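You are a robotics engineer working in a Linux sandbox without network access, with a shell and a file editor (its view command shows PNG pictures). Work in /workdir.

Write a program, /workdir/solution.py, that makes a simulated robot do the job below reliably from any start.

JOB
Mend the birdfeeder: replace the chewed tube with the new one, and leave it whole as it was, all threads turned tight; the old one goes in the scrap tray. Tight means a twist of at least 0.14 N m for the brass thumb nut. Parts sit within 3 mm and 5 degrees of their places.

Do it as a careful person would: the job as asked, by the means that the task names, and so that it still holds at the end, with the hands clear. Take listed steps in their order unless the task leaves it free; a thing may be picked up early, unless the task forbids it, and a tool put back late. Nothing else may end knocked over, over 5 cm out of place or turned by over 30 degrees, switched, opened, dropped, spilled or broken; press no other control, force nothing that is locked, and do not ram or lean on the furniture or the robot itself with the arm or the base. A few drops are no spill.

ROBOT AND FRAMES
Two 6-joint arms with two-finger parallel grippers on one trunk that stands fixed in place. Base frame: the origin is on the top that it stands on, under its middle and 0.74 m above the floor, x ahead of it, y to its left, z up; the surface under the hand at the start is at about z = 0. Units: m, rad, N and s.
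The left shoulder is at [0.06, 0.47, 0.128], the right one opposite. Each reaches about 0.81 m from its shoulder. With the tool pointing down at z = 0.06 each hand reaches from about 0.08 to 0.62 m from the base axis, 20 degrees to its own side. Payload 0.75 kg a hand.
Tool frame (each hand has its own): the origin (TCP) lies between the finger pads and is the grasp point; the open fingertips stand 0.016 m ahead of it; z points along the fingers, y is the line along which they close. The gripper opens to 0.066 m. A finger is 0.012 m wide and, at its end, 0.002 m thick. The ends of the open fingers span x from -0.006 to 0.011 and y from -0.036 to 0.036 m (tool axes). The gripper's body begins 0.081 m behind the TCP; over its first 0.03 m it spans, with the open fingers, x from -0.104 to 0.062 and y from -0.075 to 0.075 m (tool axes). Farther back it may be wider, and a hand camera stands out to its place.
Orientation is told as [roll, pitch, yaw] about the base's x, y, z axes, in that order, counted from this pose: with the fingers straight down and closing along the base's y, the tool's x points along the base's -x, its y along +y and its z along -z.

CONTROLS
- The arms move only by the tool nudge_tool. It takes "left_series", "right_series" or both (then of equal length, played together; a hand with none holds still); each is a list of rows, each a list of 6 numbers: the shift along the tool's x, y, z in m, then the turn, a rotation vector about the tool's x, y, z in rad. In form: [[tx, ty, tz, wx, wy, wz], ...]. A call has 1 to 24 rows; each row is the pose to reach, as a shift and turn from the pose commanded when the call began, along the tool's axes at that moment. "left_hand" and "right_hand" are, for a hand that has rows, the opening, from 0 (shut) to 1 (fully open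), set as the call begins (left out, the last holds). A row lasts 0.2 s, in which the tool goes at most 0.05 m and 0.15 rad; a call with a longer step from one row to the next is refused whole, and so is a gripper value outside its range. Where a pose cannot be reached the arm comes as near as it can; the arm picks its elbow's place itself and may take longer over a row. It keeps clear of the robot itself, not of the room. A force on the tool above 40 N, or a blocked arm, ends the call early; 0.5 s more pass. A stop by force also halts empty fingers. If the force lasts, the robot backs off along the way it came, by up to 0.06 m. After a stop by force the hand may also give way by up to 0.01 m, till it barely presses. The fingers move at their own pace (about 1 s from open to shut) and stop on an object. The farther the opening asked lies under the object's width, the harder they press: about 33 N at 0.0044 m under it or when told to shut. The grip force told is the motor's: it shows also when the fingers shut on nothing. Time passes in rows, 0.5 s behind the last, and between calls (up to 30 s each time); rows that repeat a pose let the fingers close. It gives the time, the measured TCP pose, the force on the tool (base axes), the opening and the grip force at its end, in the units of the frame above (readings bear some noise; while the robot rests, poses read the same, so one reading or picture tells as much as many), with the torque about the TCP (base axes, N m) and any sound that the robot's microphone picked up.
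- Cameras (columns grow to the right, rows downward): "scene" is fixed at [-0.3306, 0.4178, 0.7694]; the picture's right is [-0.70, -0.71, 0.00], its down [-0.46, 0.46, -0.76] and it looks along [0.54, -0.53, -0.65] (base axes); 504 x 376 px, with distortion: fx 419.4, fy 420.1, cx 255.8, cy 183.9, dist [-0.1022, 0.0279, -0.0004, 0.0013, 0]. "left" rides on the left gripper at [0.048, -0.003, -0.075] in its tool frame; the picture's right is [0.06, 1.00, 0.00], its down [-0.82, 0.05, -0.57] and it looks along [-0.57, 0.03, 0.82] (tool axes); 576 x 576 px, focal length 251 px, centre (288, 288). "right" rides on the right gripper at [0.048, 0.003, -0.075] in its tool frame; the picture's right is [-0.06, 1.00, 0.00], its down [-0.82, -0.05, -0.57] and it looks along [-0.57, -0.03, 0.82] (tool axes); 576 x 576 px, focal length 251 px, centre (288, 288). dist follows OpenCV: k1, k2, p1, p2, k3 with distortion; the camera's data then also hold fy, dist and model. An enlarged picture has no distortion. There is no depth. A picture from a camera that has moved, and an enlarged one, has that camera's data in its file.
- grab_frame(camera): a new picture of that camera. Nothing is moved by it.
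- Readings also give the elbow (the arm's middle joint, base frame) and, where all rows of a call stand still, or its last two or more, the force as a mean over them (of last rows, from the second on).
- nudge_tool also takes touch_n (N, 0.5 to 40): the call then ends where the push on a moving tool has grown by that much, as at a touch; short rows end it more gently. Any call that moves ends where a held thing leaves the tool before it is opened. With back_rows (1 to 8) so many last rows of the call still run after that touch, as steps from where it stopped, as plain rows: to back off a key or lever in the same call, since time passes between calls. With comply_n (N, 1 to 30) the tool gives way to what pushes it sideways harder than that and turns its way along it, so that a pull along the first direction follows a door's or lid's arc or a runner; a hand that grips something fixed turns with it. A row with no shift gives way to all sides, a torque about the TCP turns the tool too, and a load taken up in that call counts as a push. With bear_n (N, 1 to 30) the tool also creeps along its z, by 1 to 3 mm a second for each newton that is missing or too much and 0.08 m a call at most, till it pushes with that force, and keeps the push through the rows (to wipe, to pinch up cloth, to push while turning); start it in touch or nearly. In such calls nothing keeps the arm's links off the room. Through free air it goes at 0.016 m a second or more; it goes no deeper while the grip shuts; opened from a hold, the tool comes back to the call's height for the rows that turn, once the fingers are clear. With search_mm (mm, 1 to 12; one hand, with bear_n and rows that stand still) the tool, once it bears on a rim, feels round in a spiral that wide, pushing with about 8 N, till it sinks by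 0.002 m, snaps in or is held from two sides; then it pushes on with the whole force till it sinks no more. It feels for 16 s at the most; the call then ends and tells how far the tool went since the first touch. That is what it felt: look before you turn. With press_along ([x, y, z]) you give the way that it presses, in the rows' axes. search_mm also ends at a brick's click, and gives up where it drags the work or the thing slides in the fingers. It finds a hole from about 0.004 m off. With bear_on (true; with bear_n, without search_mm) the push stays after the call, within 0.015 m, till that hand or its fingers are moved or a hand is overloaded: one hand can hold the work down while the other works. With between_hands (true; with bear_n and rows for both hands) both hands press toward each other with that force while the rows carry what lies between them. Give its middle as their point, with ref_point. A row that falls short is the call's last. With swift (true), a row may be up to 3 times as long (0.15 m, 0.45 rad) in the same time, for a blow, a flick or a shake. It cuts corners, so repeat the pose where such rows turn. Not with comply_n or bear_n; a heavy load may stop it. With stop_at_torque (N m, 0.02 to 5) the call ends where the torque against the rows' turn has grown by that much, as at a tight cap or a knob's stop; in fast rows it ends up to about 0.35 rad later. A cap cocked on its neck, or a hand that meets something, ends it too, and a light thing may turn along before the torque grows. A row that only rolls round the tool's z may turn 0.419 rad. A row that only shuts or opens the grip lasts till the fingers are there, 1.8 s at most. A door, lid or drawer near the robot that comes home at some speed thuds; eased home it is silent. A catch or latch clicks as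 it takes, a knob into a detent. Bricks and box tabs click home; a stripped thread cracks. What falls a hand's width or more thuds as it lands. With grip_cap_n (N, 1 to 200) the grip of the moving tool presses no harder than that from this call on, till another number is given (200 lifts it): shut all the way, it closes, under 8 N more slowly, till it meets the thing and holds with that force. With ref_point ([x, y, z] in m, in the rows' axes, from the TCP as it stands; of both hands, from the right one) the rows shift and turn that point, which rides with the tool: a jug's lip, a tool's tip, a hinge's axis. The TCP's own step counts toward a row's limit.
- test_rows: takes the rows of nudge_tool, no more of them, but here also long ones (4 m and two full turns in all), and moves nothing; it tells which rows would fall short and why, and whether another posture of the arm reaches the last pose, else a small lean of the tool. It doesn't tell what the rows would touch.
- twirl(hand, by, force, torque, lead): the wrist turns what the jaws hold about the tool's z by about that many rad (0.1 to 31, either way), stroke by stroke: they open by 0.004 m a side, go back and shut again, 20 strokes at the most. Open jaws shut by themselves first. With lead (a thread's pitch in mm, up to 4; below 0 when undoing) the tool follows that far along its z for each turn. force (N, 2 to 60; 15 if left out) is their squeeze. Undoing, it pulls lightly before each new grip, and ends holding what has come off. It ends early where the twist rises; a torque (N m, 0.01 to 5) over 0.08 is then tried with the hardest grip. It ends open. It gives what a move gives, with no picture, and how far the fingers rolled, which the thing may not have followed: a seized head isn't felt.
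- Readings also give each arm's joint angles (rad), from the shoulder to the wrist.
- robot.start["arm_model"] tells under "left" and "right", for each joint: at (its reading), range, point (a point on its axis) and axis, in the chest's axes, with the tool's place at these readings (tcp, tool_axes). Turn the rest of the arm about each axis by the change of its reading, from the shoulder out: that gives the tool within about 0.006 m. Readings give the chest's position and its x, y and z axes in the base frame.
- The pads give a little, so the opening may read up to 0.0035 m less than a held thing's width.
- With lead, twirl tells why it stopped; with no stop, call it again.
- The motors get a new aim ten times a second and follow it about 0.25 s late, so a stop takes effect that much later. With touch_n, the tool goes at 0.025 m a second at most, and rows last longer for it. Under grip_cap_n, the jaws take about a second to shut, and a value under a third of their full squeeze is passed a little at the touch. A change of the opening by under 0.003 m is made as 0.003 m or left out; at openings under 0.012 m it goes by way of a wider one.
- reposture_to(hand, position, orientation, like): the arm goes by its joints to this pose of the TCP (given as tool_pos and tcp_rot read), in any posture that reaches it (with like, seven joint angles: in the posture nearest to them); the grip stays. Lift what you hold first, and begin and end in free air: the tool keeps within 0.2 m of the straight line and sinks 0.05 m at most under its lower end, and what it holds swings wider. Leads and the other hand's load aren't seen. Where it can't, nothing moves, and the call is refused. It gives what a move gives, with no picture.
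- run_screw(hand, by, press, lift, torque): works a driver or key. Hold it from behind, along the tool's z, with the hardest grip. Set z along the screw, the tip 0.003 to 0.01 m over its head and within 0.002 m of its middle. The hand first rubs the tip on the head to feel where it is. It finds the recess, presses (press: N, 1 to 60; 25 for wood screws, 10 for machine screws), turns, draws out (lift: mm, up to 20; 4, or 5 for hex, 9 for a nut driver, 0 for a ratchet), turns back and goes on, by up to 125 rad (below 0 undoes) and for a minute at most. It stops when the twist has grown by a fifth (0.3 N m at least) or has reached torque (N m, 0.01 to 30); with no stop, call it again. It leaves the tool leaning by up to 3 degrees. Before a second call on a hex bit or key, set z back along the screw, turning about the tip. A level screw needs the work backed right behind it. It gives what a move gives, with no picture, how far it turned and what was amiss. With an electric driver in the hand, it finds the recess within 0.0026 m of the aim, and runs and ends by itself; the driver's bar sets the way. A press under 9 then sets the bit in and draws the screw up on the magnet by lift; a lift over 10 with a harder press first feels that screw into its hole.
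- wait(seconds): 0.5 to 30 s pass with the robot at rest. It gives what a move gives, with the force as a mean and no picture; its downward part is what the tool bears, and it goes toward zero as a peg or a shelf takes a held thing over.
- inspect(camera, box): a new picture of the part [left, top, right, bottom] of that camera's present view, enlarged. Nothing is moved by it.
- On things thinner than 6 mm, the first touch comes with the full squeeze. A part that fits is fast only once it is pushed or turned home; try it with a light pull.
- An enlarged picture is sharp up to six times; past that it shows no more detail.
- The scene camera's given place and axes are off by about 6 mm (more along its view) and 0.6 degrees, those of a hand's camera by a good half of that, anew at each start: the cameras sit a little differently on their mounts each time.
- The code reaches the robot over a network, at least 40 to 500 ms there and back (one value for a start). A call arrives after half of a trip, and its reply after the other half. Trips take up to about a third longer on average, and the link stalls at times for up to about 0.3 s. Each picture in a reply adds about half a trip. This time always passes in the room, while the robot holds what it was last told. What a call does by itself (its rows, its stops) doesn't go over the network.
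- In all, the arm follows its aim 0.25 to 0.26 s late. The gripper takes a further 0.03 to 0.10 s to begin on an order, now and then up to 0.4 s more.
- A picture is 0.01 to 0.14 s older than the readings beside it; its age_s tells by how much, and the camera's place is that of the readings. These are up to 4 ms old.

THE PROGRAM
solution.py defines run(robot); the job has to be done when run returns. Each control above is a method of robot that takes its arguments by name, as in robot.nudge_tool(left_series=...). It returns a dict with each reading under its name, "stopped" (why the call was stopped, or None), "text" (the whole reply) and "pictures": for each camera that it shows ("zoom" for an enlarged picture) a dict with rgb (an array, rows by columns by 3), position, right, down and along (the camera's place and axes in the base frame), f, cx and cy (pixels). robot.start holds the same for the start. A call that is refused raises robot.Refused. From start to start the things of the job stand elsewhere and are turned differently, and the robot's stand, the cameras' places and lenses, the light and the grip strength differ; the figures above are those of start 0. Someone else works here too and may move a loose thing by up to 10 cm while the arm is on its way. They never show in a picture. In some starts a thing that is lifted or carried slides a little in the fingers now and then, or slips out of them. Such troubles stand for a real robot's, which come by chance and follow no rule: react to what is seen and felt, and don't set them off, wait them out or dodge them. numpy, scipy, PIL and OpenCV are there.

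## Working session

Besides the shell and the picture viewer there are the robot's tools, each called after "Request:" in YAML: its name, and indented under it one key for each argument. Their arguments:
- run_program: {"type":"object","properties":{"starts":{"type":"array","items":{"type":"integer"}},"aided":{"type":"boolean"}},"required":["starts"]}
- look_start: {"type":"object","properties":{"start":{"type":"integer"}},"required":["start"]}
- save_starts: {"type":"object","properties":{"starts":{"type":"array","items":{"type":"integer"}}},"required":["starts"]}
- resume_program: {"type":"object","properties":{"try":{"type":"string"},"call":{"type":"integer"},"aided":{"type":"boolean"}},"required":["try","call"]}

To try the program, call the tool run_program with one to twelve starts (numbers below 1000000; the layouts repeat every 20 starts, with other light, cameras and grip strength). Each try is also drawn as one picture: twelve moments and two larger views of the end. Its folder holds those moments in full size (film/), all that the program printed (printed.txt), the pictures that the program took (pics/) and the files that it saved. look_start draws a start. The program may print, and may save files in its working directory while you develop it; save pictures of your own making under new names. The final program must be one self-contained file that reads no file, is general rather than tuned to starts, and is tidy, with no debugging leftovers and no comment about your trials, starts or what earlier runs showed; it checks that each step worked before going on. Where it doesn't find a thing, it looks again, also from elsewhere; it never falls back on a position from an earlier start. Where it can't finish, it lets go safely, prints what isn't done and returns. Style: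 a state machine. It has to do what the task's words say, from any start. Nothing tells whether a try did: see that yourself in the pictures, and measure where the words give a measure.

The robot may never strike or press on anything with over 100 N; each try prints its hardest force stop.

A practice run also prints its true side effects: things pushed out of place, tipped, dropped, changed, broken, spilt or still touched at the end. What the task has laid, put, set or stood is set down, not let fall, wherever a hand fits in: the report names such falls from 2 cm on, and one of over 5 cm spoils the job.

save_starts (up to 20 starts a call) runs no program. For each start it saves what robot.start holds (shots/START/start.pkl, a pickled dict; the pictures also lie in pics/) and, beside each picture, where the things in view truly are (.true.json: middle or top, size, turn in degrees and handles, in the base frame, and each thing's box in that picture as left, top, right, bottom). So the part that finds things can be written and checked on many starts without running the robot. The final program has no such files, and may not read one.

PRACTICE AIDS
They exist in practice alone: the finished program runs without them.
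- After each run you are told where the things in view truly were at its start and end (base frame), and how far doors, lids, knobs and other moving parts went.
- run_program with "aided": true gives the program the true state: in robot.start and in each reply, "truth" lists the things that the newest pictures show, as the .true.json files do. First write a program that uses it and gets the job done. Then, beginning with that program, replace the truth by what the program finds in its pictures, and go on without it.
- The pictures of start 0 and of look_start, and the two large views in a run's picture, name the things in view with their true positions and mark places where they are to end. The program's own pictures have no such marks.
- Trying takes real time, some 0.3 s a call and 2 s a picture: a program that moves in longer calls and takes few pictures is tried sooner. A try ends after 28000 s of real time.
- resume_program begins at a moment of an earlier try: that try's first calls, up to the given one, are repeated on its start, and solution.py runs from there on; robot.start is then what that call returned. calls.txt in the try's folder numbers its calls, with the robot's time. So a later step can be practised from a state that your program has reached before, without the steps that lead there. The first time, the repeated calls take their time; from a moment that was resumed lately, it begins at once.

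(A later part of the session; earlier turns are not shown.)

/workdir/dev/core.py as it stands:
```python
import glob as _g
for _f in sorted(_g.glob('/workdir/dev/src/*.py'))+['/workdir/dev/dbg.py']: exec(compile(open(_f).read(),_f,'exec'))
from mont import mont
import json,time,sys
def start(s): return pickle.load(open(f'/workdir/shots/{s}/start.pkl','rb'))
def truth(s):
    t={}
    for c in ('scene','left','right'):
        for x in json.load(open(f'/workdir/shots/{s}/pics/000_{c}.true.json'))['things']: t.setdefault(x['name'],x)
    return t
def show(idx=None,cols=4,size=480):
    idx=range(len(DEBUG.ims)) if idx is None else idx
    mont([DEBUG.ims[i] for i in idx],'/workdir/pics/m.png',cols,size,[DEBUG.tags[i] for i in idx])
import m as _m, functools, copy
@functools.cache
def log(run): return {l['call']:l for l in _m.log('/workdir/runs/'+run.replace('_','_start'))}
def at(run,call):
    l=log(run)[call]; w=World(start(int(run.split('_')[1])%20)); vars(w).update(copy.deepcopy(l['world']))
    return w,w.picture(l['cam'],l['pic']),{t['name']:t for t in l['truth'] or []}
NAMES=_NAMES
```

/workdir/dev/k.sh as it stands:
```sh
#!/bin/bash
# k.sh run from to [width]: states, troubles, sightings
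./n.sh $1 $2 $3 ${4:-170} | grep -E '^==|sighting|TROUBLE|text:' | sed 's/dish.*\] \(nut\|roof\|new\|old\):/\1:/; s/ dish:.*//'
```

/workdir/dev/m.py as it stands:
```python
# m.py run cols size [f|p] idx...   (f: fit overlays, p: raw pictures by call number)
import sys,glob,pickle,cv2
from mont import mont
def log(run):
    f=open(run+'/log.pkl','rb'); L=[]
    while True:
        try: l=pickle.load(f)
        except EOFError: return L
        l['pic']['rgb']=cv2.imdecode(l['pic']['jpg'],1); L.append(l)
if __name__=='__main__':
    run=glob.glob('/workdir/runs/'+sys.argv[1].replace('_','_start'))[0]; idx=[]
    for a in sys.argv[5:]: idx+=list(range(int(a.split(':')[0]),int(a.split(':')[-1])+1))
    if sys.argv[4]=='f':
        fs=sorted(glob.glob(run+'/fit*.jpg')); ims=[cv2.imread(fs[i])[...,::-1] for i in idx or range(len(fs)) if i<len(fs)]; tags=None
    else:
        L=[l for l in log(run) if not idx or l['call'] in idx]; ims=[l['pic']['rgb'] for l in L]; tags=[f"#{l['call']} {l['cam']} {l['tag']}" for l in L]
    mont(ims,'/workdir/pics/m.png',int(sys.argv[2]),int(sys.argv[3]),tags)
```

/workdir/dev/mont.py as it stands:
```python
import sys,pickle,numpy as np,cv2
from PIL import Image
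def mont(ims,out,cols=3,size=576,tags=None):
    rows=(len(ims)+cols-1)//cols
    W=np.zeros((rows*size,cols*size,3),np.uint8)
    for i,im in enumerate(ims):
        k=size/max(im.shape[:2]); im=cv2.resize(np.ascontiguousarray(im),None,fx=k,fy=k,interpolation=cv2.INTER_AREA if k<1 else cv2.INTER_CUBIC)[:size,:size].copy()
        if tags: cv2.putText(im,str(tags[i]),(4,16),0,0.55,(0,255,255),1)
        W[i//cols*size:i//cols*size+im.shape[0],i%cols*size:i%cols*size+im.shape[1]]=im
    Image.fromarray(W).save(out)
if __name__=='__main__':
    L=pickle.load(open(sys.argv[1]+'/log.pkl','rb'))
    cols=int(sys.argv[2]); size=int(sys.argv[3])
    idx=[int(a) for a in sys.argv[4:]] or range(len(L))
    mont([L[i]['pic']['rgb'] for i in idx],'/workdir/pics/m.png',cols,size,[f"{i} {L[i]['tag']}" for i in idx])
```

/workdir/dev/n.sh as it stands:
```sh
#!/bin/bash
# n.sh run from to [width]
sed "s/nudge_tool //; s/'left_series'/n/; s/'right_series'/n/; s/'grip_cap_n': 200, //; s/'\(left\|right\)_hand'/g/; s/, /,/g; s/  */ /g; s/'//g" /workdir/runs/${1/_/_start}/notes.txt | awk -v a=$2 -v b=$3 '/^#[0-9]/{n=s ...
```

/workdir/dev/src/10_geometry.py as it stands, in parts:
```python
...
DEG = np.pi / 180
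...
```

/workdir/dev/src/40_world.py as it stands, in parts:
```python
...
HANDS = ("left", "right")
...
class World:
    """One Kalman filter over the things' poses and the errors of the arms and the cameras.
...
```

Request:
run_program:
  starts: [12,13,14,15,16,17,18,23,31,39,43,59]
  aided: true

```text
start 12: the program ran to its end; ended at 574 s after 366 calls; force stops 0; side effects: none; picture: runs/016_start12/film.png
truly, at the start (base frame, m): new tube middle [0.153, 0.238, 0.06], turned -163.0 degrees; feeder roof middle [0.15, 0.03, 0.142], turned -90.0 degrees; brass thumb nut middle [0.15, 0.03, 0.184], turned -90.0 degrees; chewed tube middle [0.15, 0.03, 0.066], turned -90.0 degrees; scrap top [0.15, -0.24, 0.004], turned -90.0 degrees; feeder leaflet middle [0.409, -0.088, 0.133], turned -79.0 degrees; feeder dish middle [0.15, 0.03, 0.086], turned -90.0 degrees; scrap tray middle [0.15, -0.24, 0.02], turned -90.0 degrees; bird seed carton middle [0.53, 0.4, 0.095], turned -78.0 degrees
truly, at the end (base frame, m): new tube middle [0.151, 0.028, 0.066], turned -90.0 degrees; feeder roof middle [0.15, 0.028, 0.142], turned -114.0 degrees; brass thumb nut middle [0.15, 0.027, 0.184], turned 150.0 degrees; chewed tube middle [0.15, -0.234, 0.064], turned -90.0 degrees; scrap top [0.15, -0.24, 0.004], turned -90.0 degrees; bird seed carton middle [0.53, 0.4, 0.095], turned -78.0 degrees; scrap tray middle [0.15, -0.24, 0.02], turned -90.0 degrees; feeder leaflet middle [0.409, -0.088, 0.133], turned -79.0 degrees
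   seat 1.222 0.176 0.089 new:[151, 28, 66] y-89.0 t0
   seat 0.342 0.110 0.137 roof:[150, 28, 142] y-112.0 t0
   seat 1.438 4.464 0.523 nut:[150, 28, 188] y-73.0 t0
   twists [0.15, 0.15, 0.13, 0.02, 0.08, 0.17, 0.2, 0.24, 0.33, 0.38]
   final [1.1 0.1 0.1] [0.4 0.1 0.3] [ 1.2 -0.1  1. ]
The feeder is mended.

start 13: the program ran to its end; ended at 601 s after 384 calls; force stops 0; side effects: none; picture: runs/016_start13/film.png
truly, at the start (base frame, m): new tube middle [0.16, 0.242, 0.06], turned -53.0 degrees; feeder roof middle [0.15, 0.03, 0.142], turned -90.0 degrees; brass thumb nut middle [0.15, 0.03, 0.184], turned -90.0 degrees; chewed tube middle [0.15, 0.03, 0.066], turned -90.0 degrees; scrap top [0.15, -0.24, 0.004], turned -90.0 degrees; feeder leaflet middle [0.423, -0.095, 0.133], turned -102.0 degrees; feeder dish middle [0.15, 0.03, 0.086], turned -90.0 degrees; scrap tray middle [0.15, -0.24, 0.02], turned -90.0 degrees
truly, at the end (base frame, m): new tube middle [0.156, 0.025, 0.066], turned 87.0 degrees; feeder roof middle [0.155, 0.025, 0.142], turned -100.0 degrees; brass thumb nut middle [0.156, 0.026, 0.184], turned 143.0 degrees; chewed tube middle [0.151, -0.236, 0.064], turned -90.0 degrees; scrap top [0.15, -0.24, 0.004], turned -90.0 degrees; bird seed carton middle [0.53, 0.4, 0.095], turned -78.0 degrees; scrap tray middle [0.15, -0.24, 0.02], turned -90.0 degrees; feeder leaflet middle [0.423, -0.095, 0.133], turned -102.0 degrees
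   seat 1.343 0.205 0.103 new:[151, 28, 66] y91.0 t0
   seat 0.523 0.027 0.083 roof:[150, 29, 142] y-98.0 t0
   seat 1.209 4.606 0.740 nut:[151, 30, 188] y-73.0 t0
   twists [0.2, 0.2, 0.2, 0.19, 0.13, 0.02, 0.05, 0.07, 0.16, 0.21, 0.31, 0.27, 0.3, 0.39]
   final [ 0.4 -0.1  1.6] [0.9 0.1 0.1] [ 0.4 -0.5  0.7]
The feeder is mended.

start 14: the program ran to its end; ended at 613 s after 381 calls; force stops 0; side effects: none; picture: runs/016_start14/film.png
truly, at the start (base frame, m): new tube middle [0.11, 0.213, 0.06], turned 55.0 degrees; feeder roof middle [0.15, 0.03, 0.142], turned -90.0 degrees; brass thumb nut middle [0.15, 0.03, 0.184], turned -90.0 degrees; chewed tube middle [0.15, 0.03, 0.066], turned -90.0 degrees; scrap top [0.15, -0.24, 0.004], turned -90.0 degrees; feeder leaflet middle [0.385, -0.09, 0.133], turned -85.0 degrees; feeder dish middle [0.15, 0.03, 0.086], turned -90.0 degrees; scrap tray middle [0.15, -0.24, 0.02], turned -90.0 degrees; bird seed carton middle [0.53, 0.4, 0.095], turned -78.0 degrees
truly, at the end (base frame, m): new tube middle [0.154, 0.023, 0.066], turned 87.0 degrees; feeder roof middle [0.154, 0.023, 0.142], turned -102.0 degrees; brass thumb nut middle [0.154, 0.023, 0.184], turned 132.0 degrees; chewed tube middle [0.15, -0.237, 0.064], turned -90.0 degrees; scrap top [0.15, -0.24, 0.004], turned -90.0 degrees; bird seed carton middle [0.53, 0.4, 0.095], turned -78.0 degrees; scrap tray middle [0.15, -0.24, 0.02], turned -90.0 degrees; feeder leaflet middle [0.385, -0.09, 0.133], turned -85.0 degrees
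   seat 0.517 0.136 0.033 new:[150, 29, 66] y91.0 t0
   seat 0.464 0.005 0.205 roof:[150, 29, 142] y-98.0 t0
   seat 0.126 4.352 0.744 nut:[150, 29, 188] y-89.0 t0
   twists [0.2, 0.24, 0.15, 0.18, 0.29, 0.33]
   final [ 0.2 -0.1  0.2] [0.6 0.1 0. ] [ 0.2 -0.6  0.8]
The feeder is mended.

start 15: the program ran to its end; ended at 390 s after 213 calls; force stops 0; side effects: none; picture: runs/016_start15/film.png
truly, at the start (base frame, m): new tube middle [0.073, 0.232, 0.06], turned 100.0 degrees; feeder roof middle [0.15, 0.03, 0.142], turned -90.0 degrees; brass thumb nut middle [0.15, 0.03, 0.184], turned -90.0 degrees; chewed tube middle [0.15, 0.03, 0.066], turned -90.0 degrees; scrap top [0.15, -0.24, 0.004], turned -90.0 degrees; feeder leaflet middle [0.446, 0.086, 0.133], turned -86.0 degrees; feeder dish middle [0.15, 0.03, 0.086], turned -90.0 degrees; scrap tray middle [0.15, -0.24, 0.02], turned -90.0 degrees; bird seed carton middle [0.53, 0.4, 0.095], turned -78.0 degrees
truly, at the end (base frame, m): new tube middle [0.073, 0.232, 0.06], turned 100.0 degrees; feeder roof middle [0.385, 0.506, 0.023], turned -15.0 degrees; chewed tube middle [0.149, 0.03, 0.066], turned -88.0 degrees; scrap top [0.15, -0.24, 0.004], turned -90.0 degrees; scrap tray middle [0.15, -0.24, 0.02], turned -90.0 degrees; feeder leaflet middle [0.446, 0.086, 0.133], turned -86.0 degrees
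LIFT: the right hand was stopped: stopped in row 8 (right hand): the held thing left the tool; the commanded pose is now the measured one
REACH: there is no way to carry the chewed tube
REACH: there is no way to carry the chewed tube
REACH: there is no way to carry the chewed tube
REACH: there is no way to carry the chewed tube
REACH: there is no way to carry the chewed tube
REACH: there is no way to carry the chewed tube
REACH: there is no way to carry the chewed tube
REACH: there is no way to carry the chewed tube
REACH: there is no way to carry the chewed tube
REACH: there is no way to carry the chewed tube
REACH: there is no way to carry the chewed tube
REACH: there is no way to carry the chewed tube
Not done: the chewed tube is not in its place; the new tube is not in its place; the roof is not in its place; the thumb nut is not in its place; the thumb nut is not tightened

start 16: the program ran to its end; ended at 656 s after 380 calls; force stops 0; side effects: none; picture: runs/016_start16/film.png
truly, at the start (base frame, m): new tube middle [0.176, 0.176, 0.06], turned 156.0 degrees; feeder roof middle [0.15, 0.03, 0.142], turned -90.0 degrees; brass thumb nut middle [0.15, 0.03, 0.184], turned -90.0 degrees; chewed tube middle [0.15, 0.03, 0.066], turned -90.0 degrees; scrap top [0.15, -0.24, 0.004], turned -90.0 degrees; feeder leaflet middle [0.445, -0.071, 0.133], turned -95.0 degrees; feeder dish middle [0.15, 0.03, 0.086], turned -90.0 degrees; scrap tray middle [0.15, -0.24, 0.02], turned -90.0 degrees
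truly, at the end (base frame, m): new tube middle [0.153, 0.025, 0.066], turned 87.0 degrees; feeder roof middle [0.153, 0.026, 0.142], turned -100.0 degrees; brass thumb nut middle [0.154, 0.026, 0.184], turned 149.0 degrees; chewed tube middle [0.151, -0.237, 0.064], turned -89.0 degrees; scrap top [0.15, -0.24, 0.004], turned -90.0 degrees; bird seed carton middle [0.53, 0.4, 0.095], turned -78.0 degrees; scrap tray middle [0.15, -0.24, 0.02], turned -90.0 degrees; feeder leaflet middle [0.445, -0.071, 0.133], turned -95.0 degrees
   seat 0.793 0.187 0.194 new:[150, 29, 66] y91.0 t0
   seat 0.544 0.187 0.057 roof:[150, 29, 142] y-96.0 t0
   seat 0.211 4.366 0.280 nut:[150, 30, 188] y-73.0 t0
   twists [0.12, 0.17, 0.19, 0.24, 0.17, -0.07, -0.04, 0.05, 0.11, 0.23, 0.31, 0.32]
   final [ 0.9 -0.1  0.3] [0.5 0.2 0. ] [ 0.8 -0.5  1.2]
The feeder is mended.

start 17: the program ran to its end; ended at 678 s after 374 calls; force stops 0; side effects: none; picture: runs/016_start17/film.png
truly, at the start (base frame, m): new tube middle [0.087, 0.207, 0.06], turned 41.0 degrees; feeder roof middle [0.15, 0.03, 0.142], turned -90.0 degrees; brass thumb nut middle [0.15, 0.03, 0.184], turned -90.0 degrees; chewed tube middle [0.15, 0.03, 0.066], turned -90.0 degrees; scrap top [0.15, -0.24, 0.004], turned -90.0 degrees; feeder leaflet middle [0.429, 0.047, 0.133], turned -82.0 degrees; feeder dish middle [0.15, 0.03, 0.086], turned -90.0 degrees; scrap tray middle [0.15, -0.24, 0.02], turned -90.0 degrees; bird seed carton middle [0.53, 0.4, 0.095], turned -78.0 degrees
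truly, at the end (base frame, m): new tube middle [0.152, 0.027, 0.066], turned 88.0 degrees; feeder roof middle [0.152, 0.027, 0.142], turned -100.0 degrees; brass thumb nut middle [0.152, 0.027, 0.184], turned 154.0 degrees; chewed tube middle [0.153, -0.238, 0.064], turned -90.0 degrees; scrap top [0.15, -0.24, 0.004], turned -90.0 degrees; bird seed carton middle [0.53, 0.4, 0.095], turned -78.0 degrees; scrap tray middle [0.15, -0.24, 0.02], turned -90.0 degrees
LOWER: the left hand was stopped: stopped in row 8 (left hand): the held thing left the tool; the commanded pose is now the measured one
   seat 0.618 0.175 0.091 new:[150, 30, 66] y90.0 t0
   seat 1.341 0.277 0.157 roof:[150, 29, 142] y-98.0 t0
   seat 0.961 4.435 0.583 nut:[149, 30, 188] y-67.0 t0
   twists [0.14, 0.03, 0.05, 0.06, 0.08, 0.21, 0.21, 0.27, 0.25, 0.36, 0.29]
   final [0.9 0.  0.5] [0.9 0.1 0. ] [ 0.4 -0.5  0.4]
The feeder is mended.

start 18: the program ran to its end; ended at 711 s after 386 calls; force stops 0; side effects: none; picture: runs/016_start18/film.png
truly, at the start (base frame, m): new tube middle [0.064, 0.228, 0.06], turned 61.0 degrees; feeder roof middle [0.15, 0.03, 0.142], turned -90.0 degrees; brass thumb nut middle [0.15, 0.03, 0.184], turned -90.0 degrees; chewed tube middle [0.15, 0.03, 0.066], turned -90.0 degrees; scrap top [0.15, -0.24, 0.004], turned -90.0 degrees; feeder leaflet middle [0.388, -0.02, 0.133], turned -99.0 degrees; feeder dish middle [0.15, 0.03, 0.086], turned -90.0 degrees; bird seed carton middle [0.53, 0.4, 0.095], turned -78.0 degrees; scrap tray middle [0.15, -0.24, 0.02], turned -90.0 degrees
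truly, at the end (base frame, m): new tube middle [0.153, 0.025, 0.066], turned 89.0 degrees; feeder roof middle [0.152, 0.025, 0.142], turned -99.0 degrees; brass thumb nut middle [0.152, 0.026, 0.184], turned 145.0 degrees; chewed tube middle [0.151, -0.238, 0.064], turned -89.0 degrees; scrap top [0.15, -0.24, 0.004], turned -90.0 degrees; bird seed carton middle [0.53, 0.4, 0.095], turned -78.0 degrees; scrap tray middle [0.15, -0.24, 0.02], turned -90.0 degrees
   seat 1.117 0.235 0.066 new:[149, 28, 66] y91.0 t0
   seat 0.500 -0.069 0.069 roof:[149, 28, 142] y-97.0 t0
   seat 0.298 4.394 1.061 nut:[149, 28, 188] y-74.0 t0
   twists [0.17, 0.18, 0.19, 0.26, 0.15, 0.16, 0.02, 0.06, 0.16, 0.09, 0.2, 0.27, 0.34, 0.31]
   final [0.9 0.  0.2] [0.5 0.1 0. ] [ 0.3 -0.7  0.3]
The feeder is mended.

start 23: the program ran to its end; ended at 778 s after 382 calls; force stops 0; side effects: none; picture: runs/016_start23/film.png
truly, at the start (base frame, m): new tube middle [0.252, 0.225, 0.06], turned 147.0 degrees; feeder roof middle [0.15, 0.03, 0.142], turned -90.0 degrees; brass thumb nut middle [0.15, 0.03, 0.184], turned -90.0 degrees; chewed tube middle [0.15, 0.03, 0.066], turned -90.0 degrees; scrap top [0.15, -0.24, 0.004], turned -90.0 degrees; feeder leaflet middle [0.454, -0.069, 0.133], turned -87.0 degrees; feeder dish middle [0.15, 0.03, 0.086], turned -90.0 degrees; bird seed carton middle [0.53, 0.4, 0.095], turned -78.0 degrees; scrap tray middle [0.15, -0.24, 0.02], turned -90.0 degrees
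truly, at the end (base frame, m): new tube middle [0.151, 0.025, 0.066], turned -92.0 degrees; feeder roof middle [0.151, 0.025, 0.142], turned -102.0 degrees; brass thumb nut middle [0.151, 0.025, 0.184], turned 150.0 degrees; chewed tube middle [0.151, -0.236, 0.064], turned -90.0 degrees; scrap top [0.15, -0.24, 0.004], turned -90.0 degrees; bird seed carton middle [0.53, 0.4, 0.095], turned -78.0 degrees; scrap tray middle [0.15, -0.24, 0.02], turned -90.0 degrees
   seat 1.091 0.423 0.079 new:[149, 27, 66] y-89.0 t0
   seat 0.568 0.195 0.096 roof:[149, 27, 142] y-98.0 t0
   seat 1.143 4.521 0.902 nut:[149, 27, 188] y-73.0 t0
   twists [0.18, 0.17, 0.24, 0.21, 0.22, 0.12, 0.01, -0.07, 0.04, 0.17, 0.24, 0.35, 0.44]
   final [ 0.6 -0.1  0.3] [0.6 0.3 0.3] [ 0.  -0.5  1. ]
The feeder is mended.

start 31: the program ran to its end; ended at 758 s after 377 calls; force stops 0; side effects: none; picture: runs/016_start31/film.png
truly, at the start (base frame, m): new tube middle [0.072, 0.181, 0.06], turned -18.0 degrees; feeder roof middle [0.15, 0.03, 0.142], turned -90.0 degrees; brass thumb nut middle [0.15, 0.03, 0.184], turned -90.0 degrees; chewed tube middle [0.15, 0.03, 0.066], turned -90.0 degrees; scrap top [0.15, -0.24, 0.004], turned -90.0 degrees; feeder leaflet middle [0.395, -0.1, 0.133], turned -92.0 degrees; feeder dish middle [0.15, 0.03, 0.086], turned -90.0 degrees; scrap tray middle [0.15, -0.24, 0.02], turned -90.0 degrees; bird seed carton middle [0.53, 0.4, 0.095], turned -78.0 degrees
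truly, at the end (base frame, m): new tube middle [0.15, 0.024, 0.066], turned 90.0 degrees; feeder roof middle [0.151, 0.023, 0.142], turned -99.0 degrees; brass thumb nut middle [0.151, 0.023, 0.184], turned 144.0 degrees; chewed tube middle [0.151, -0.238, 0.064], turned -90.0 degrees; scrap top [0.15, -0.24, 0.004], turned -90.0 degrees; bird seed carton middle [0.53, 0.4, 0.095], turned -78.0 degrees; scrap tray middle [0.15, -0.24, 0.02], turned -90.0 degrees; feeder leaflet middle [0.395, -0.1, 0.133], turned -92.0 degrees
   seat 1.340 0.277 0.073 new:[149, 27, 66] y92.0 t0
   seat 0.236 0.257 0.488 roof:[150, 27, 142] y-98.0 t0
   seat 0.513 4.442 0.578 nut:[149, 28, 188] y-75.0 t0
   twists [-0.03, 0.05, 0.07, 0.09, 0.13, 0.14, 0.17, 0.18, 0.27, 0.27, 0.36, 0.37]
   final [0.9 0.  0.3] [0.7 0.1 0.2] [ 0.4 -0.1  0.9]
The feeder is mended.

start 39: the program ran to its end; ended at 706 s after 399 calls; force stops 0; side effects: none; picture: runs/016_start39/film.png
truly, at the start (base frame, m): new tube middle [0.274, -0.235, 0.06], turned 134.0 degrees; feeder roof middle [0.15, -0.03, 0.142], turned 90.0 degrees; brass thumb nut middle [0.15, -0.03, 0.184], turned 90.0 degrees; chewed tube middle [0.15, -0.03, 0.066], turned 90.0 degrees; scrap top [0.15, 0.24, 0.004], turned 90.0 degrees; feeder dish middle [0.15, -0.03, 0.086], turned 90.0 degrees; scrap tray middle [0.15, 0.24, 0.02], turned 90.0 degrees
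truly, at the end (base frame, m): new tube middle [0.154, -0.024, 0.066], turned 89.0 degrees; feeder roof middle [0.154, -0.025, 0.142], turned 128.0 degrees; brass thumb nut middle [0.154, -0.025, 0.184], turned 127.0 degrees; chewed tube middle [0.15, 0.238, 0.064], turned 90.0 degrees; scrap top [0.15, 0.24, 0.004], turned 90.0 degrees; scrap tray middle [0.15, 0.24, 0.02], turned 90.0 degrees
REACH: the new tube is not where it was
   seat 1.789 0.337 0.145 new:[152, -27, 66] y91.0 t0
REACH: the roof is not where it was
   seat 0.837 0.126 0.069 roof:[153, -27, 142] y130.0 t0
   seat 0.177 4.481 2.926 nut:[153, -28, 188] y-94.0 t0
   twists [0.22, 0.27, 0.34, 0.37]
   final [1.3 0.  0.3] [0.3 0.  0.1] [ 0.1 -0.6  0.4]
The feeder is mended.

start 43: the program ran to its end; ended at 654 s after 385 calls; force stops 0; side effects: none; picture: runs/016_start43/film.png
truly, at the start (base frame, m): new tube middle [0.252, 0.225, 0.06], turned 147.0 degrees; feeder roof middle [0.15, 0.03, 0.142], turned -90.0 degrees; brass thumb nut middle [0.15, 0.03, 0.184], turned -90.0 degrees; chewed tube middle [0.15, 0.03, 0.066], turned -90.0 degrees; scrap top [0.15, -0.24, 0.004], turned -90.0 degrees; feeder leaflet middle [0.454, -0.069, 0.133], turned -87.0 degrees; feeder dish middle [0.15, 0.03, 0.086], turned -90.0 degrees; scrap tray middle [0.15, -0.24, 0.02], turned -90.0 degrees; bird seed carton middle [0.53, 0.4, 0.095], turned -78.0 degrees
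truly, at the end (base frame, m): new tube middle [0.155, 0.028, 0.066], turned 88.0 degrees; feeder roof middle [0.155, 0.028, 0.142], turned -101.0 degrees; brass thumb nut middle [0.154, 0.027, 0.184], turned 146.0 degrees; chewed tube middle [0.15, -0.237, 0.064], turned -90.0 degrees; scrap top [0.15, -0.24, 0.004], turned -90.0 degrees; bird seed carton middle [0.53, 0.4, 0.095], turned -78.0 degrees; scrap tray middle [0.15, -0.24, 0.02], turned -90.0 degrees
   seat 0.383 0.222 0.045 new:[150, 32, 66] y92.0 t0
   seat 0.514 0.208 0.366 roof:[150, 31, 142] y-98.0 t0
   seat 0.405 4.380 0.277 nut:[150, 32, 188] y-75.0 t0
   twists [0.18, 0.2, 0.21, 0.26, 0.25, 0.2, 0.18, 0.01, 0.01, 0.11, 0.23, 0.28, 0.34]
   final [ 1.  -0.3  0.6] [0.5 0.3 0.2] [ 0.6 -0.1  0.5]
The feeder is mended.

start 59: the program ran to its end; ended at 579 s after 382 calls; force stops 0; side effects: none; picture: runs/016_start59/film.png
truly, at the start (base frame, m): new tube middle [0.274, -0.235, 0.06], turned 134.0 degrees; feeder roof middle [0.15, -0.03, 0.142], turned 90.0 degrees; brass thumb nut middle [0.15, -0.03, 0.184], turned 90.0 degrees; chewed tube middle [0.15, -0.03, 0.066], turned 90.0 degrees; scrap top [0.15, 0.24, 0.004], turned 90.0 degrees; feeder dish middle [0.15, -0.03, 0.086], turned 90.0 degrees; scrap tray middle [0.15, 0.24, 0.02], turned 90.0 degrees
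truly, at the end (base frame, m): new tube middle [0.154, -0.029, 0.066], turned 88.0 degrees; feeder roof middle [0.153, -0.029, 0.142], turned 93.0 degrees; brass thumb nut middle [0.154, -0.03, 0.184], turned 124.0 degrees; chewed tube middle [0.15, 0.236, 0.064], turned 89.0 degrees; scrap top [0.15, 0.24, 0.004], turned 90.0 degrees; scrap tray middle [0.15, 0.24, 0.02], turned 90.0 degrees
REACH: the new tube is not where it was
   seat 0.592 0.425 0.047 new:[152, -29, 66] y91.0 t0
   seat 0.692 0.098 0.154 roof:[152, -29, 142] y97.0 t0
   seat 1.043 4.374 0.579 nut:[151, -29, 188] y-95.0 t0
   twists [0.18, 0.25, 0.32, 0.35]
   final [ 0.2 -0.1  0.4] [0.4 0.1 0.1] [ 0.2 -0.5  0.1]
The feeder is mended.
```

```bash
cd /workdir/dev; ./k.sh 016_15 170 220 | head -30; echo; ./k.sh 016_17 200 330 | grep -B3 -A12 TROUBLE | head -30; echo; ./k.sh 016_39 150 330 | grep -B1 -A7 TROUBLE;  ./k.sh 016_59 150 330 | grep -B1 -A7 TROUBLE
```

```text
== CHOOSE roof >None c170 t310 est [382.1 509.4 24.4] y76 t0.0 roof:[385,506,23] y-15.0 t0
== REACH old >tray c170 t310 est [152.7 28.2 65.7] y-88 t0.0 old:[149,29,66] y-88.0 t0
== GRASP old >tray c177 t324 est [148.5 27.5 65.9] y-88 t0.0 old:[149,29,66] y-88.0 t0
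== LIFT old >tray c182 t335 est [148.3 27.5 65.9] y-88 t0.0 old:[149,29,66] y-88.0 t0
 text: stopped in row 8 (right hand): the held thing left the tool; the commanded pose is now the measured one
TROUBLE the right hand was stopped: stopped in row 8 (right hand): the held thing left the tool; the commanded pose is now the measured one
== RECOVER old >tray c183 t338 est [148. 27.2 144.5] y-88 t0.2 old:[149,30,66] y-88.0 t0
== SEARCH old >tray c185 t341 est [148. 27.4 60. ] y-88 t0.0 old:[149,30,66] y-88.0 t0
 sighting old left 0.703 [ 71. 231. 0.]
== CHOOSE old >tray c189 t341 est [ 70.8 230.3 60.3] y-28 t0.0 old:[149,30,66] y-88.0 t0
== REACH old >tray c189 t341 est [ 70.8 230.3 60.3] y-28 t0.0 old:[149,30,66] y-88.0 t0
TROUBLE there is no way to carry the chewed tube
== RECOVER old >tray c189 t341 est [ 70.8 230.3 60.3] y-28 t0.0 old:[149,30,66] y-88.0 t0
== CHOOSE old >tray c191 t352 est [ 70.8 230.3 60.3] y-28 t0.0 old:[149,30,66] y-88.0 t0
== REACH old >tray c191 t352 est [ 70.8 230.3 60.3] y-28 t0.0 old:[149,30,66] y-88.0 t0
TROUBLE there is no way to carry the chewed tube
== RECOVER old >tray c191 t352 est [ 70.8 230.3 60.3] y-28 t0.0 old:[149,30,66] y-88.0 t0
== CHOOSE old >tray c193 t355 est [ 70.8 230.3 60.3] y-28 t0.0 old:[149,30,66] y-88.0 t0
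== REACH old >tray c193 t355 est [ 70.8 230.3 60.3] y-28 t0.0 old:[149,30,66] y-88.0 t0
TROUBLE there is no way to carry the chewed tube
== RECOVER old >tray c193 t355 est [ 70.8 230.3 60.3] y-28 t0.0 old:[149,30,66] y-88.0 t0
== CHOOSE old >tray c195 t358 est [ 70.8 230.3 60.3] y-28 t0.0 old:[149,30,66] y-88.0 t0
== REACH old >tray c195 t358 est [ 70.8 230.3 60.3] y-28 t0.0 old:[149,30,66] y-88.0 t0
TROUBLE there is no way to carry the chewed tube
== RECOVER old >tray c195 t358 est [ 70.8 230.3 60.3] y-28 t0.0 old:[149,30,66] y-88.0 t0
== CHOOSE old >tray c197 t361 est [ 70.8 230.3 60.3] y-28 t0.0 old:[149,30,66] y-88.0 t0
== REACH old >tray c197 t361 est [ 70.8 230.3 60.3] y-28 t0.0 old:[149,30,66] y-88.0 t0
TROUBLE there is no way to carry the chewed tube
== RECOVER old >tray c197 t361 est [ 70.8 230.3 60.3] y-28 t0.0 old:[149,30,66] y-88.0 t0
== CHOOSE old >tray c199 t363 est [ 70.8 230.3 60.3] y-28 t0.0 old:[149,30,66] y-88.0 t0


== REACH new >new:[274,-235,60] y134.0 t0
TROUBLE the new tube is not where it was
== RECOVER new >new:[274,-235,60] y134.0 t0
== SEARCH new >new:[274,-235,60] y134.0 t0
 sighting new left 0.353 [ -55. -276. 0.]
 sighting new left 0.337 [ 278. -231. 0.]
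== CHOOSE new >new:[274,-235,60] y134.0 t0
== REACH new >new:[274,-235,60] y134.0 t0
== GRASP new >new:[274,-235,60] y134.0 t0
--
== REACH roof >roof:[265,-364,23] y51.0 t0
TROUBLE the roof is not where it was
== RECOVER roof >roof:[258,-435,23] y52.0 t0
== SEARCH roof >roof:[258,-435,23] y52.0 t0
 sighting roof right 0.762 [ 265. -430. 0.]
== CHOOSE roof >roof:[258,-435,23] y52.0 t0
== REACH roof >roof:[258,-435,23] y52.0 t0
== GRASP roof >roof:[258,-435,23] y52.0 t0
== LIFT roof >roof:[258,-435,23] y52.0 t0
== REACH new >new:[274,-235,60] y134.0 t0
TROUBLE the new tube is not where it was
== RECOVER new >new:[274,-235,60] y134.0 t0
== SEARCH new >new:[274,-235,60] y134.0 t0
 sighting new scene 0.486 [ 227. -123. 0.]
 sighting new scene 0.384 [ 275. -231. 0.]
== CHOOSE new >new:[274,-235,60] y134.0 t0
== REACH new >new:[274,-235,60] y134.0 t0
== GRASP new >new:[274,-235,60] y134.0 t0
```

View /workdir/runs/016_start15/film.png

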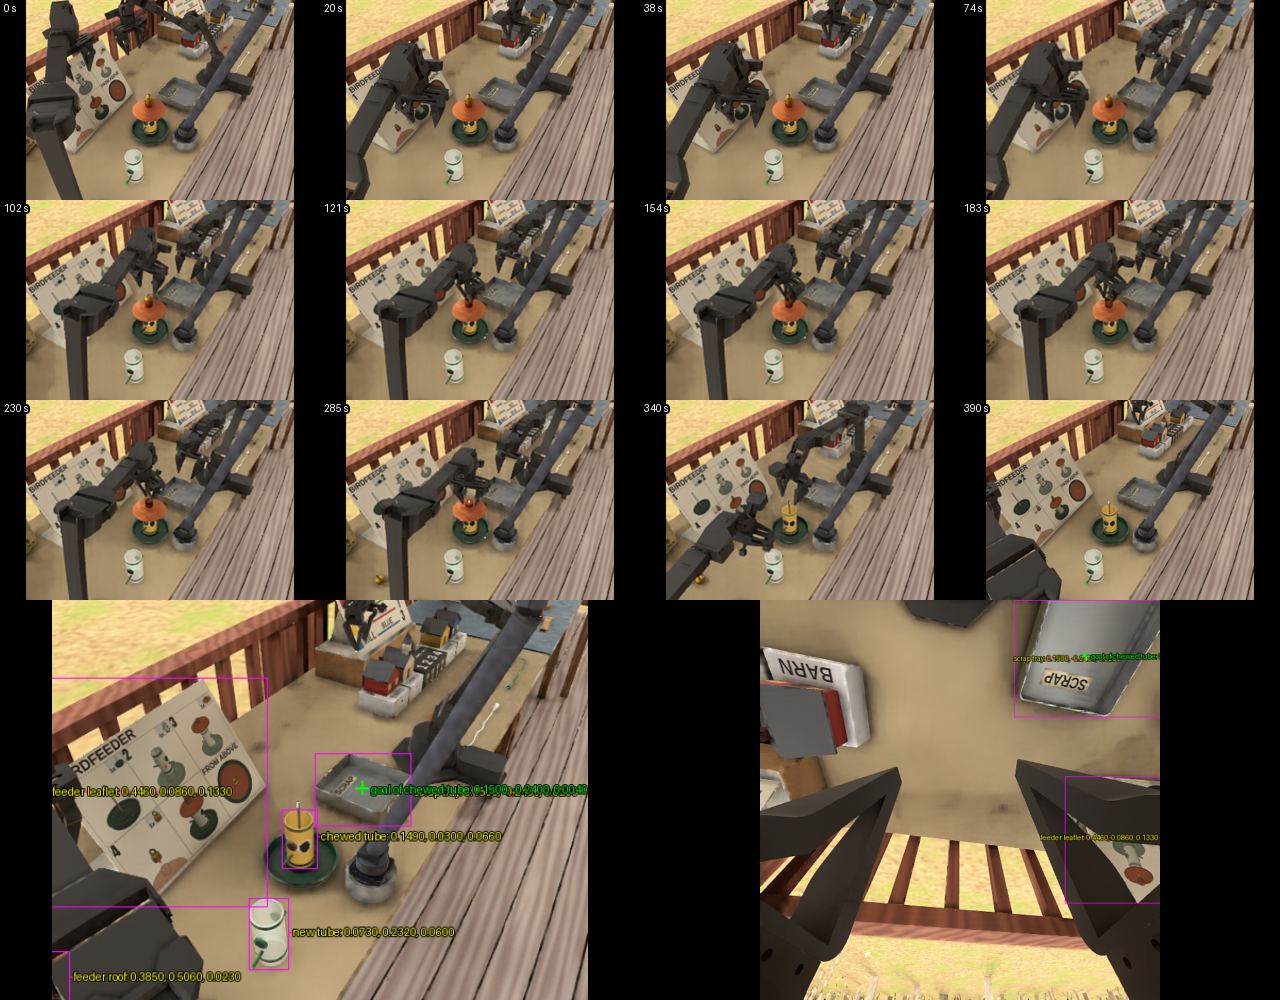

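```bash
cd /workdir/dev; grep -n -B2 -A3 'sighting new' /workdir/runs/016_start39/notes.txt | cut -c1-170 | head -24; grep -A12 '== REACH new' /workdir/runs/016_start39/notes.txt | cut -c1-150| head -14; echo;  grep -n -A3 'sighting new' /workdir/runs/016_start59/notes.txt | cut -c1-170 | head -14; grep '== REACH new' /workdir/runs/016_start59/notes.txt | cut -c1-150; echo; ./k.sh 016_17 100 230 | grep -B3 -A6 TROUBLE | head -30
```

```text
35-#25 grab_frame {'camera': 'right'}
36-#26 grab_frame {'camera': 'scene'}
37:   sighting new left 0.496 [146. -12.   0.]
38-#27 inspect {'camera': 'left', 'box': [164, 281, 285, 402]}
39-   match left 7 #27 SURVEY None new:0.59
40-   perches [ 8.  3. -0.  3.  7.  6.  0. -1. -2. 10. 12. 13. 12. 14. 15. 15. 15. 16. 14. 14. 12. 14. 13. 10.  6.  5.  5.  2.  1.  3.]
--
383-#198 grab_frame {'camera': 'right'}
384-#199 grab_frame {'camera': 'scene'}
385:   sighting new left 0.353 [ -55. -276.    0.]
386-#200 inspect {'camera': 'left', 'box': [97, 257, 212, 373]}
387:   sighting new left 0.337 [ 278. -231.    0.]
388-#201 inspect {'camera': 'left', 'box': [258, 268, 373, 383]}
389-   match left 116 #201 SEARCH new new:0.72
390-   perches [ 1. -3. -6. -2.  8. 19. 27. 41. 39. 31. 17.  8.  2.  2.  6.  7.  6.  6.  6.  6.  8.  9.  9. 10. 19. 19.  9. -1. -3.  2.]
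== REACH new >dish c188 t336 est [151.8 -21.4  59.7] y-2 t0.0 dish [155.1 -24.5] new:[274, -235, 60] y134.0 t0 dish:[152, -28, 86] y91.0 t0
#189 t339.8 nudge_tool left {'left_hand': 1.0, 'left_series': 12} p [113.1 192.1 191.9] roll -0.021 F [0.7, -0.9, -1.7] T [-0.19, 0.0, 0.0] gap 66.0 0
#190 t343.7 nudge_tool right {'right_hand': 1.0, 'right_series': 15} p [150.6 -20.3 196.2] roll 0.797 F [0.2, 5.4, 1.1] T [-0.13, 0.02, -0.1] gap 66.0
#191 inspect {'camera': 'right', 'box': [0, 0, 576, 576]}
   match right 108 #191 REACH new new:0.10 dish:1.00
   match right 109 #191 REACH new dish:1.00
#192 inspect {'camera': 'left', 'box': [198, 186, 356, 344]}
   match left 110 #192 REACH new new:0.17 dish:0.97
   match left 111 #192 REACH new dish:0.98
#193 inspect {'camera': 'right', 'box': [0, 0, 576, 576]}
   match right 112 #193 REACH new new:0.23 dish:1.00
   match right 113 #193 REACH new dish:1.00
#194 inspect {'camera': 'left', 'box': [198, 186, 356, 344]}
--

37:   sighting new left 0.508 [152. -12.   0.]
38-#27 inspect {'camera': 'left', 'box': [162, 282, 284, 404]}
39-   match left 7 #27 SURVEY None new:0.56
40-   perches [10.  2.  1.  3.  6.  1.  2. -0.  2.  4. 11. 12. 13. 14. 14. 17. 16. 16. 15. 14. 12. 15. 10. 12. 10.  5.  5.  4. -1.  3.]
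--
387:   sighting new scene 0.486 [ 227. -123.    0.]
388-#199 inspect {'camera': 'scene', 'box': [187, 200, 296, 309]}
389-   match scene 121 #199 SEARCH new new:0.52
390:   sighting new scene 0.384 [ 275. -231.    0.]
391-#200 inspect {'camera': 'scene', 'box': [163, 239, 291, 367]}
392-   match scene 122 #200 SEARCH new new:0.97
393-   perches [ 5.  3. -2. -0.  9. 17. 31. 41. 35. 29. 14.  9.  2. -2.  4.  4.  3.  3.  2.  2.  2.  2.  2.  1.  2.  2.  2.  3.  4.  4.]
== REACH new >dish c187 t285 est [151.8 -20.1  59.5] y-0 t0.0 dish [153.4 -24.3] new:[274, -235, 60] y134.0 t0 dish:[151, -29, 86] y91.0 t0
== REACH new >dish c200 t297 est [ 277.6 -232.1   60.6] y-48 t0.0 dish [154.2 -25.3] new:[274, -235, 60] y134.0 t0 dish:[151, -29, 86] y91.0 t0

== CARRY roof >None c163 t296 est [149.1 29.3 210.6] y0 t0.2 roof:[150,31,211] y-90.0 t0
== LOWER roof >None c165 t302 est [369.6 369.1 209.6] y60 t0.2 roof:[372,369,209] y-30.0 t0
 text: stopped in row 8 (left hand): the held thing left the tool; the commanded pose is now the measured one
TROUBLE the left hand was stopped: stopped in row 8 (left hand): the held thing left the tool; the commanded pose is now the measured one
== RECOVER roof >None c166 t305 est [369.6 371.1 42.1] y60 t0.3 roof:[327,361,23] y-33.0 t0
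== SEARCH roof >None c168 t309 est [369.8 371.1 23. ] y60 t0.0 roof:[327,361,23] y-33.0 t0
 sighting roof left 0.809 [325. 365. 0.]
== CHOOSE roof >None c172 t309 est [325. 360.9 23.1] y0 t0.0 roof:[327,361,23] y-33.0 t0
== REACH old >tray c172 t309 est [148.7 28.6 65.8] y-89 t0.0 old:[150,30,66] y-90.0 t0
== GRASP old >tray c179 t325 est [147.9 28.9 65.9] y-89 t0.0 old:[150,30,66] y-90.0 t0
```

```bash
cd /workdir/dev; ./n.sh 016_23 341 376 150 | grep -v 'inspect\|match\|miss' | sed 's/ left / /; s/gap.*STOP/STOP/' | cut -c1-150; grep -m2 'out of reach' /workdir/runs/014_start19/notes.txt | cut -c1-400
```

```text
#343 t706.0 {n: 11} p [151.5 23.6 187.8] roll 2.650 F [1.5,-3.2,0.3] T [-0.07,-0.06,0.03] gap 40.3 0.000 
#344 t707.8 {g: 0.0,n: 2} p [151.8 23.8 187.8] roll 2.650 F [1.4,-5.0,0.4] T [0.06,-0.15,0.02] gap 24.2 33.000 
 above 0.581 nut:[151,25,184] y3.0 t0 dish:[151,25,86] y-92.0 t0
#345 t709.2 {n: 2} p [151.7 23.9 187.7] roll 2.652 F [2.5,-7.7,12.2] T [0.29,0.22,-0.04] gap 24.2 32.900 
#346 t715.8 {stop_at_torque: 0.08,n: 24} p [152.2 24.8 187.1] roll -0.483 F [0.3,-0.4,3.5] T [0.29,0.1,0.01] gap 24.2 33.300 
#347 t717.0 {n: 1} p [152.2 25.1 187.2] roll -0.485 F [-0.4,3.7,-2.9] T [-0.27,0.0,-0.03] gap 24.2 33.300 
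#348 t719.0 {g: 0.606,n: 2} p [152.3 25.2 187.2] roll -0.485 F [0.1,0.5,-0.3] T [-0.05,-0.04,-0.03] gap 40.3 0.100 
#349 t721.6 {n: 8} p [152.4 24.9 187.6] roll 2.662 F [-1.2,2.6,-2.5] T [0.06,0.07,0.01] gap 40.3 0.100 
#352 t725.6 {g: 0.0,n: 2} p [152.1 24.7 188.2] roll 2.673 F [-0.2,-2.8,0.0] T [0.17,-0.05,-0.01] gap 24.2 33.100 
 above 0.026 nut:[151,25,184] y-177.0 t0 dish:[151,25,86] y-92.0 t0
#353 t727.0 {n: 2} p [152. 24.8 188. ] roll 2.672 F [1.0,-2.1,20.3] T [0.32,0.14,0.01] gap 24.2 33.200 
#354 t729.2 {stop_at_torque: 0.08,n: 24} p [151.9 24.8 187.9] roll 2.310 F [-0.6,-0.5,-0.3] T [-0.14,-0.06,-0.12] STOP stopped in
 text: stopped in row 4 (left hand): the torque grew by the amount asked; the commanded pose is now the measured one
#355 t730.4 {n: 1} p [151.9 24.8 187.9] roll 2.312 F [0.6,-0.4,1.4] T [-0.16,-0.09,-0.09] gap 24.2 32.400 
== TIGHTEN nut >dish c355 t730 est [152. 24.2 184. ] y-105 t0.8 dish [152.2 25.5] nut:[151,25,184] y163.0 t0 dish:[151,25,86] y-92.0 t0
#356 t732.0 {g: 0.606,n: 2} p [151.9 24.8 187.9] roll 2.316 F [0.6,1.2,-0.4] T [-0.12,-0.02,0.0] gap 40.3 0.000 
#357 t733.2 {n: 1} p [151.9 24.9 187.9] roll 2.665 F [-0.6,-0.7,0.3] T [0.14,0.01,-0.04] gap 40.3 0.000 
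#360 t737.3 {g: 0.0,n: 2} p [152. 24.8 187.7] roll 2.676 F [-0.6,5.6,0.7] T [-0.29,-0.11,-0.04] gap 25.2 32.900 
#361 t738.9 {n: 3} p [151.9 24.7 187. ] roll 2.679 F [0.6,-1.3,21.9] T [0.21,0.1,0.0] gap 25.2 33.100 
#362 t740.1 {n: 1} p [151.9 24.7 186.7] roll 2.632 F [-0.7,-1.6,21.1] T [0.28,0.06,0.18] gap 25.2 32.900 
#363 t741.2 {n: 1} p [151.9 24.6 186.5] roll 2.574 F [0.2,-1.1,21.5] T [0.33,0.09,0.17] gap 25.2 32.600 
#364 t742.4 {n: 1} p [151.8 24.6 186.3] roll 2.519 F [-1.2,1.9,17.0] T [0.13,0.22,0.24] gap 25.2 32.200 
#365 t743.6 {n: 1} p [151.8 24.4 185.6] roll 2.459 F [0.1,-2.0,18.7] T [0.33,0.06,0.21] gap 25.2 33.200 
#366 t744.8 {n: 1} p [151.7 24.4 185. ] roll 2.398 F [-2.3,5.0,12.9] T [-0.03,0.19,0.22] gap 25.2 33.000 
#367 t746.0 {n: 1} p [151.5 24.3 184.4] roll 2.339 F [0.1,3.0,13.3] T [0.03,0.2,0.12] gap 25.2 32.800 
#368 t747.2 {n: 1} p [151.5 23.9 183.7] roll 2.267 F [0.0,0.4,14.5] T [0.32,0.2,0.01] gap 24.7 33.000 
#369 t748.4 {n: 1} p [151.2 23.9 182.8] roll 2.202 F [-0.3,2.3,14.0] T [0.06,0.16,-0.07] gap 24.0 33.000 
#370 t749.6 {n: 1} p [151.1 23.9 182.5] roll 2.147 F [-0.2,1.2,12.3] T [0.06,0.13,0.04] gap 23.8 33.500 
#371 t750.8 {n: 1} p [151.1 24. 181.9] roll 2.096 F [-0.8,7.0,10.2] T [-0.15,0.25,0.17] gap 23.5 33.200 
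#372 t752.0 {n: 1} p [151.2 23.9 181.4] roll 2.037 F [-0.1,-3.6,17.1] T [0.46,0.3,0.24] gap 23.5 32.900 
#373 t753.2 {n: 1} p [150.9 23.8 181.3] roll 1.990 F [-0.4,-2.9,17.8] T [0.51,0.33,0.35] gap 23.5 33.100 
#374 t754.4 {n: 1} p [150.5 23.5 181.2] roll 1.930 F [-0.5,-2.9,17.3] T [0.54,0.29,0.44] gap 23.5 33.100 
 twists [0.18,0.17,0.24,0.21,0.22,0.12,0.01,-0.07,0.04,0.17,0.24,0.35,0.44]
#375 t755.6 {n: 1} p [150.5 23.6 181.3] roll 1.933 F [1.5,-2.5,2.4] T [0.21,0.17,-0.2] gap 23.5 33.200 
#376 t757.2 {g: 0.606,n: 2} p [150.4 23.6 181.7] roll 1.945 F [0.7,-0.8,-0.3] T [-0.22,-0.04,-0.03] gap 40.3 0.000 
      text: right hand out of reach, approached as far as the arm can: row 4 (row 4: the arm would meet the robot's body; short by 0.005 m and 0.0 rad)
      text: right hand out of reach, approached as far as the arm can: row 1 (row 1: the arm would meet the robot's body; short by 0.004 m and 0.052 rad)
```

```bash
cd /workdir/dev; cat > sl.py <<'EOF'
from core import *
import glob
def states(run):
    f=open(run+'/states.pkl','rb'); L=[]
    while True:
        try: L.append(pickle.load(f))
        except EOFError: return L
if __name__=='__main__':
  for run in sorted(glob.glob('/workdir/runs/01[346]_*')):
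    out=[]
    for s in states(run):
        w=s['world']; t=s['job']['thing']
        if t and w['holder'].get(t) in HANDS and s['state'] in('RELEASE','SCREW_ON'):
            x=w['x'][w['block'][t]]
            if norm(x[:3])>.004 or norm(x[3:5])>3*DEG: out.append(f"{t}>{s['job']['target']} {np.round(x[:3]*1e3,1)} {np.round(x[3:5]/DEG,1)}")
    if out: print(run[-12:],out)
  c=World(start(0)).chains['left']; print(c.limits.T); print(c.axes); print(c.points)
EOF
python3 sl.py
```

```text
s/014_start3 ['new>dish [-0.4 -0.5 -5.3] [-0.1  0.5]']
s/014_start4 ['nut>dish [-0.1  1.6 -0.4] [6.3 3.3]']
s/014_start9 ['nut>None [-0.3  0.3  0. ] [-4.1 -0.4]']
/016_start14 ['new>dish [-0.1 -0.4 -5.7] [-0.2 -0.1]', 'nut>dish [ 1.2  2.4 -2.3] [ 5.9 -2.2]']
/016_start17 ['nut>None [ 0.   0.5 -1. ] [-3.7 -0.9]', 'roof>dish [ 0.7 -0.3 -6.5] [-0.5 -1.3]']
/016_start18 ['roof>dish [ 0.1  0.4 -4.4] [0.7 0.2]', 'nut>dish [ 0.3  1.2 -0.7] [ 5.2 -2.3]']
/016_start39 ['nut>None [ 0.1  0.3 -0.1] [-3.9 -1.2]', 'roof>None [-0.   0.1 -5.7] [-1.4  0.3]', 'nut>dish [-0.  -0.8 -3. ] [-5.9 -0.6]']
/016_start59 ['nut>None [ 0.2  0.7 -0.2] [-3.2 -0.8]', 'nut>dish [ 0.1  0.1 -0.5] [-3.3 -0.2]']
[[-3.0543 -1.8151  0.0349 -3.0543 -1.8326 -3.0543]
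 [ 3.0543  1.2217  3.1067  3.0543  2.1991  3.0543]]
[[ 0.      0.     -1.    ]
 [ 0.7553  0.6554  0.    ]
 [ 0.7553  0.6554  0.    ]
 [-0.6289  0.7249 -0.2811]
 [ 0.7554  0.6552 -0.0006]
 [ 0.0067 -0.0067  1.    ]]
[[0.06   0.47   0.08  ]
 [0.06   0.47   0.128 ]
 [0.0993 0.4247 0.428 ]
 [0.2251 0.2798 0.4842]
 [0.2879 0.2073 0.5123]
 [0.2873 0.208  0.4075]]
```

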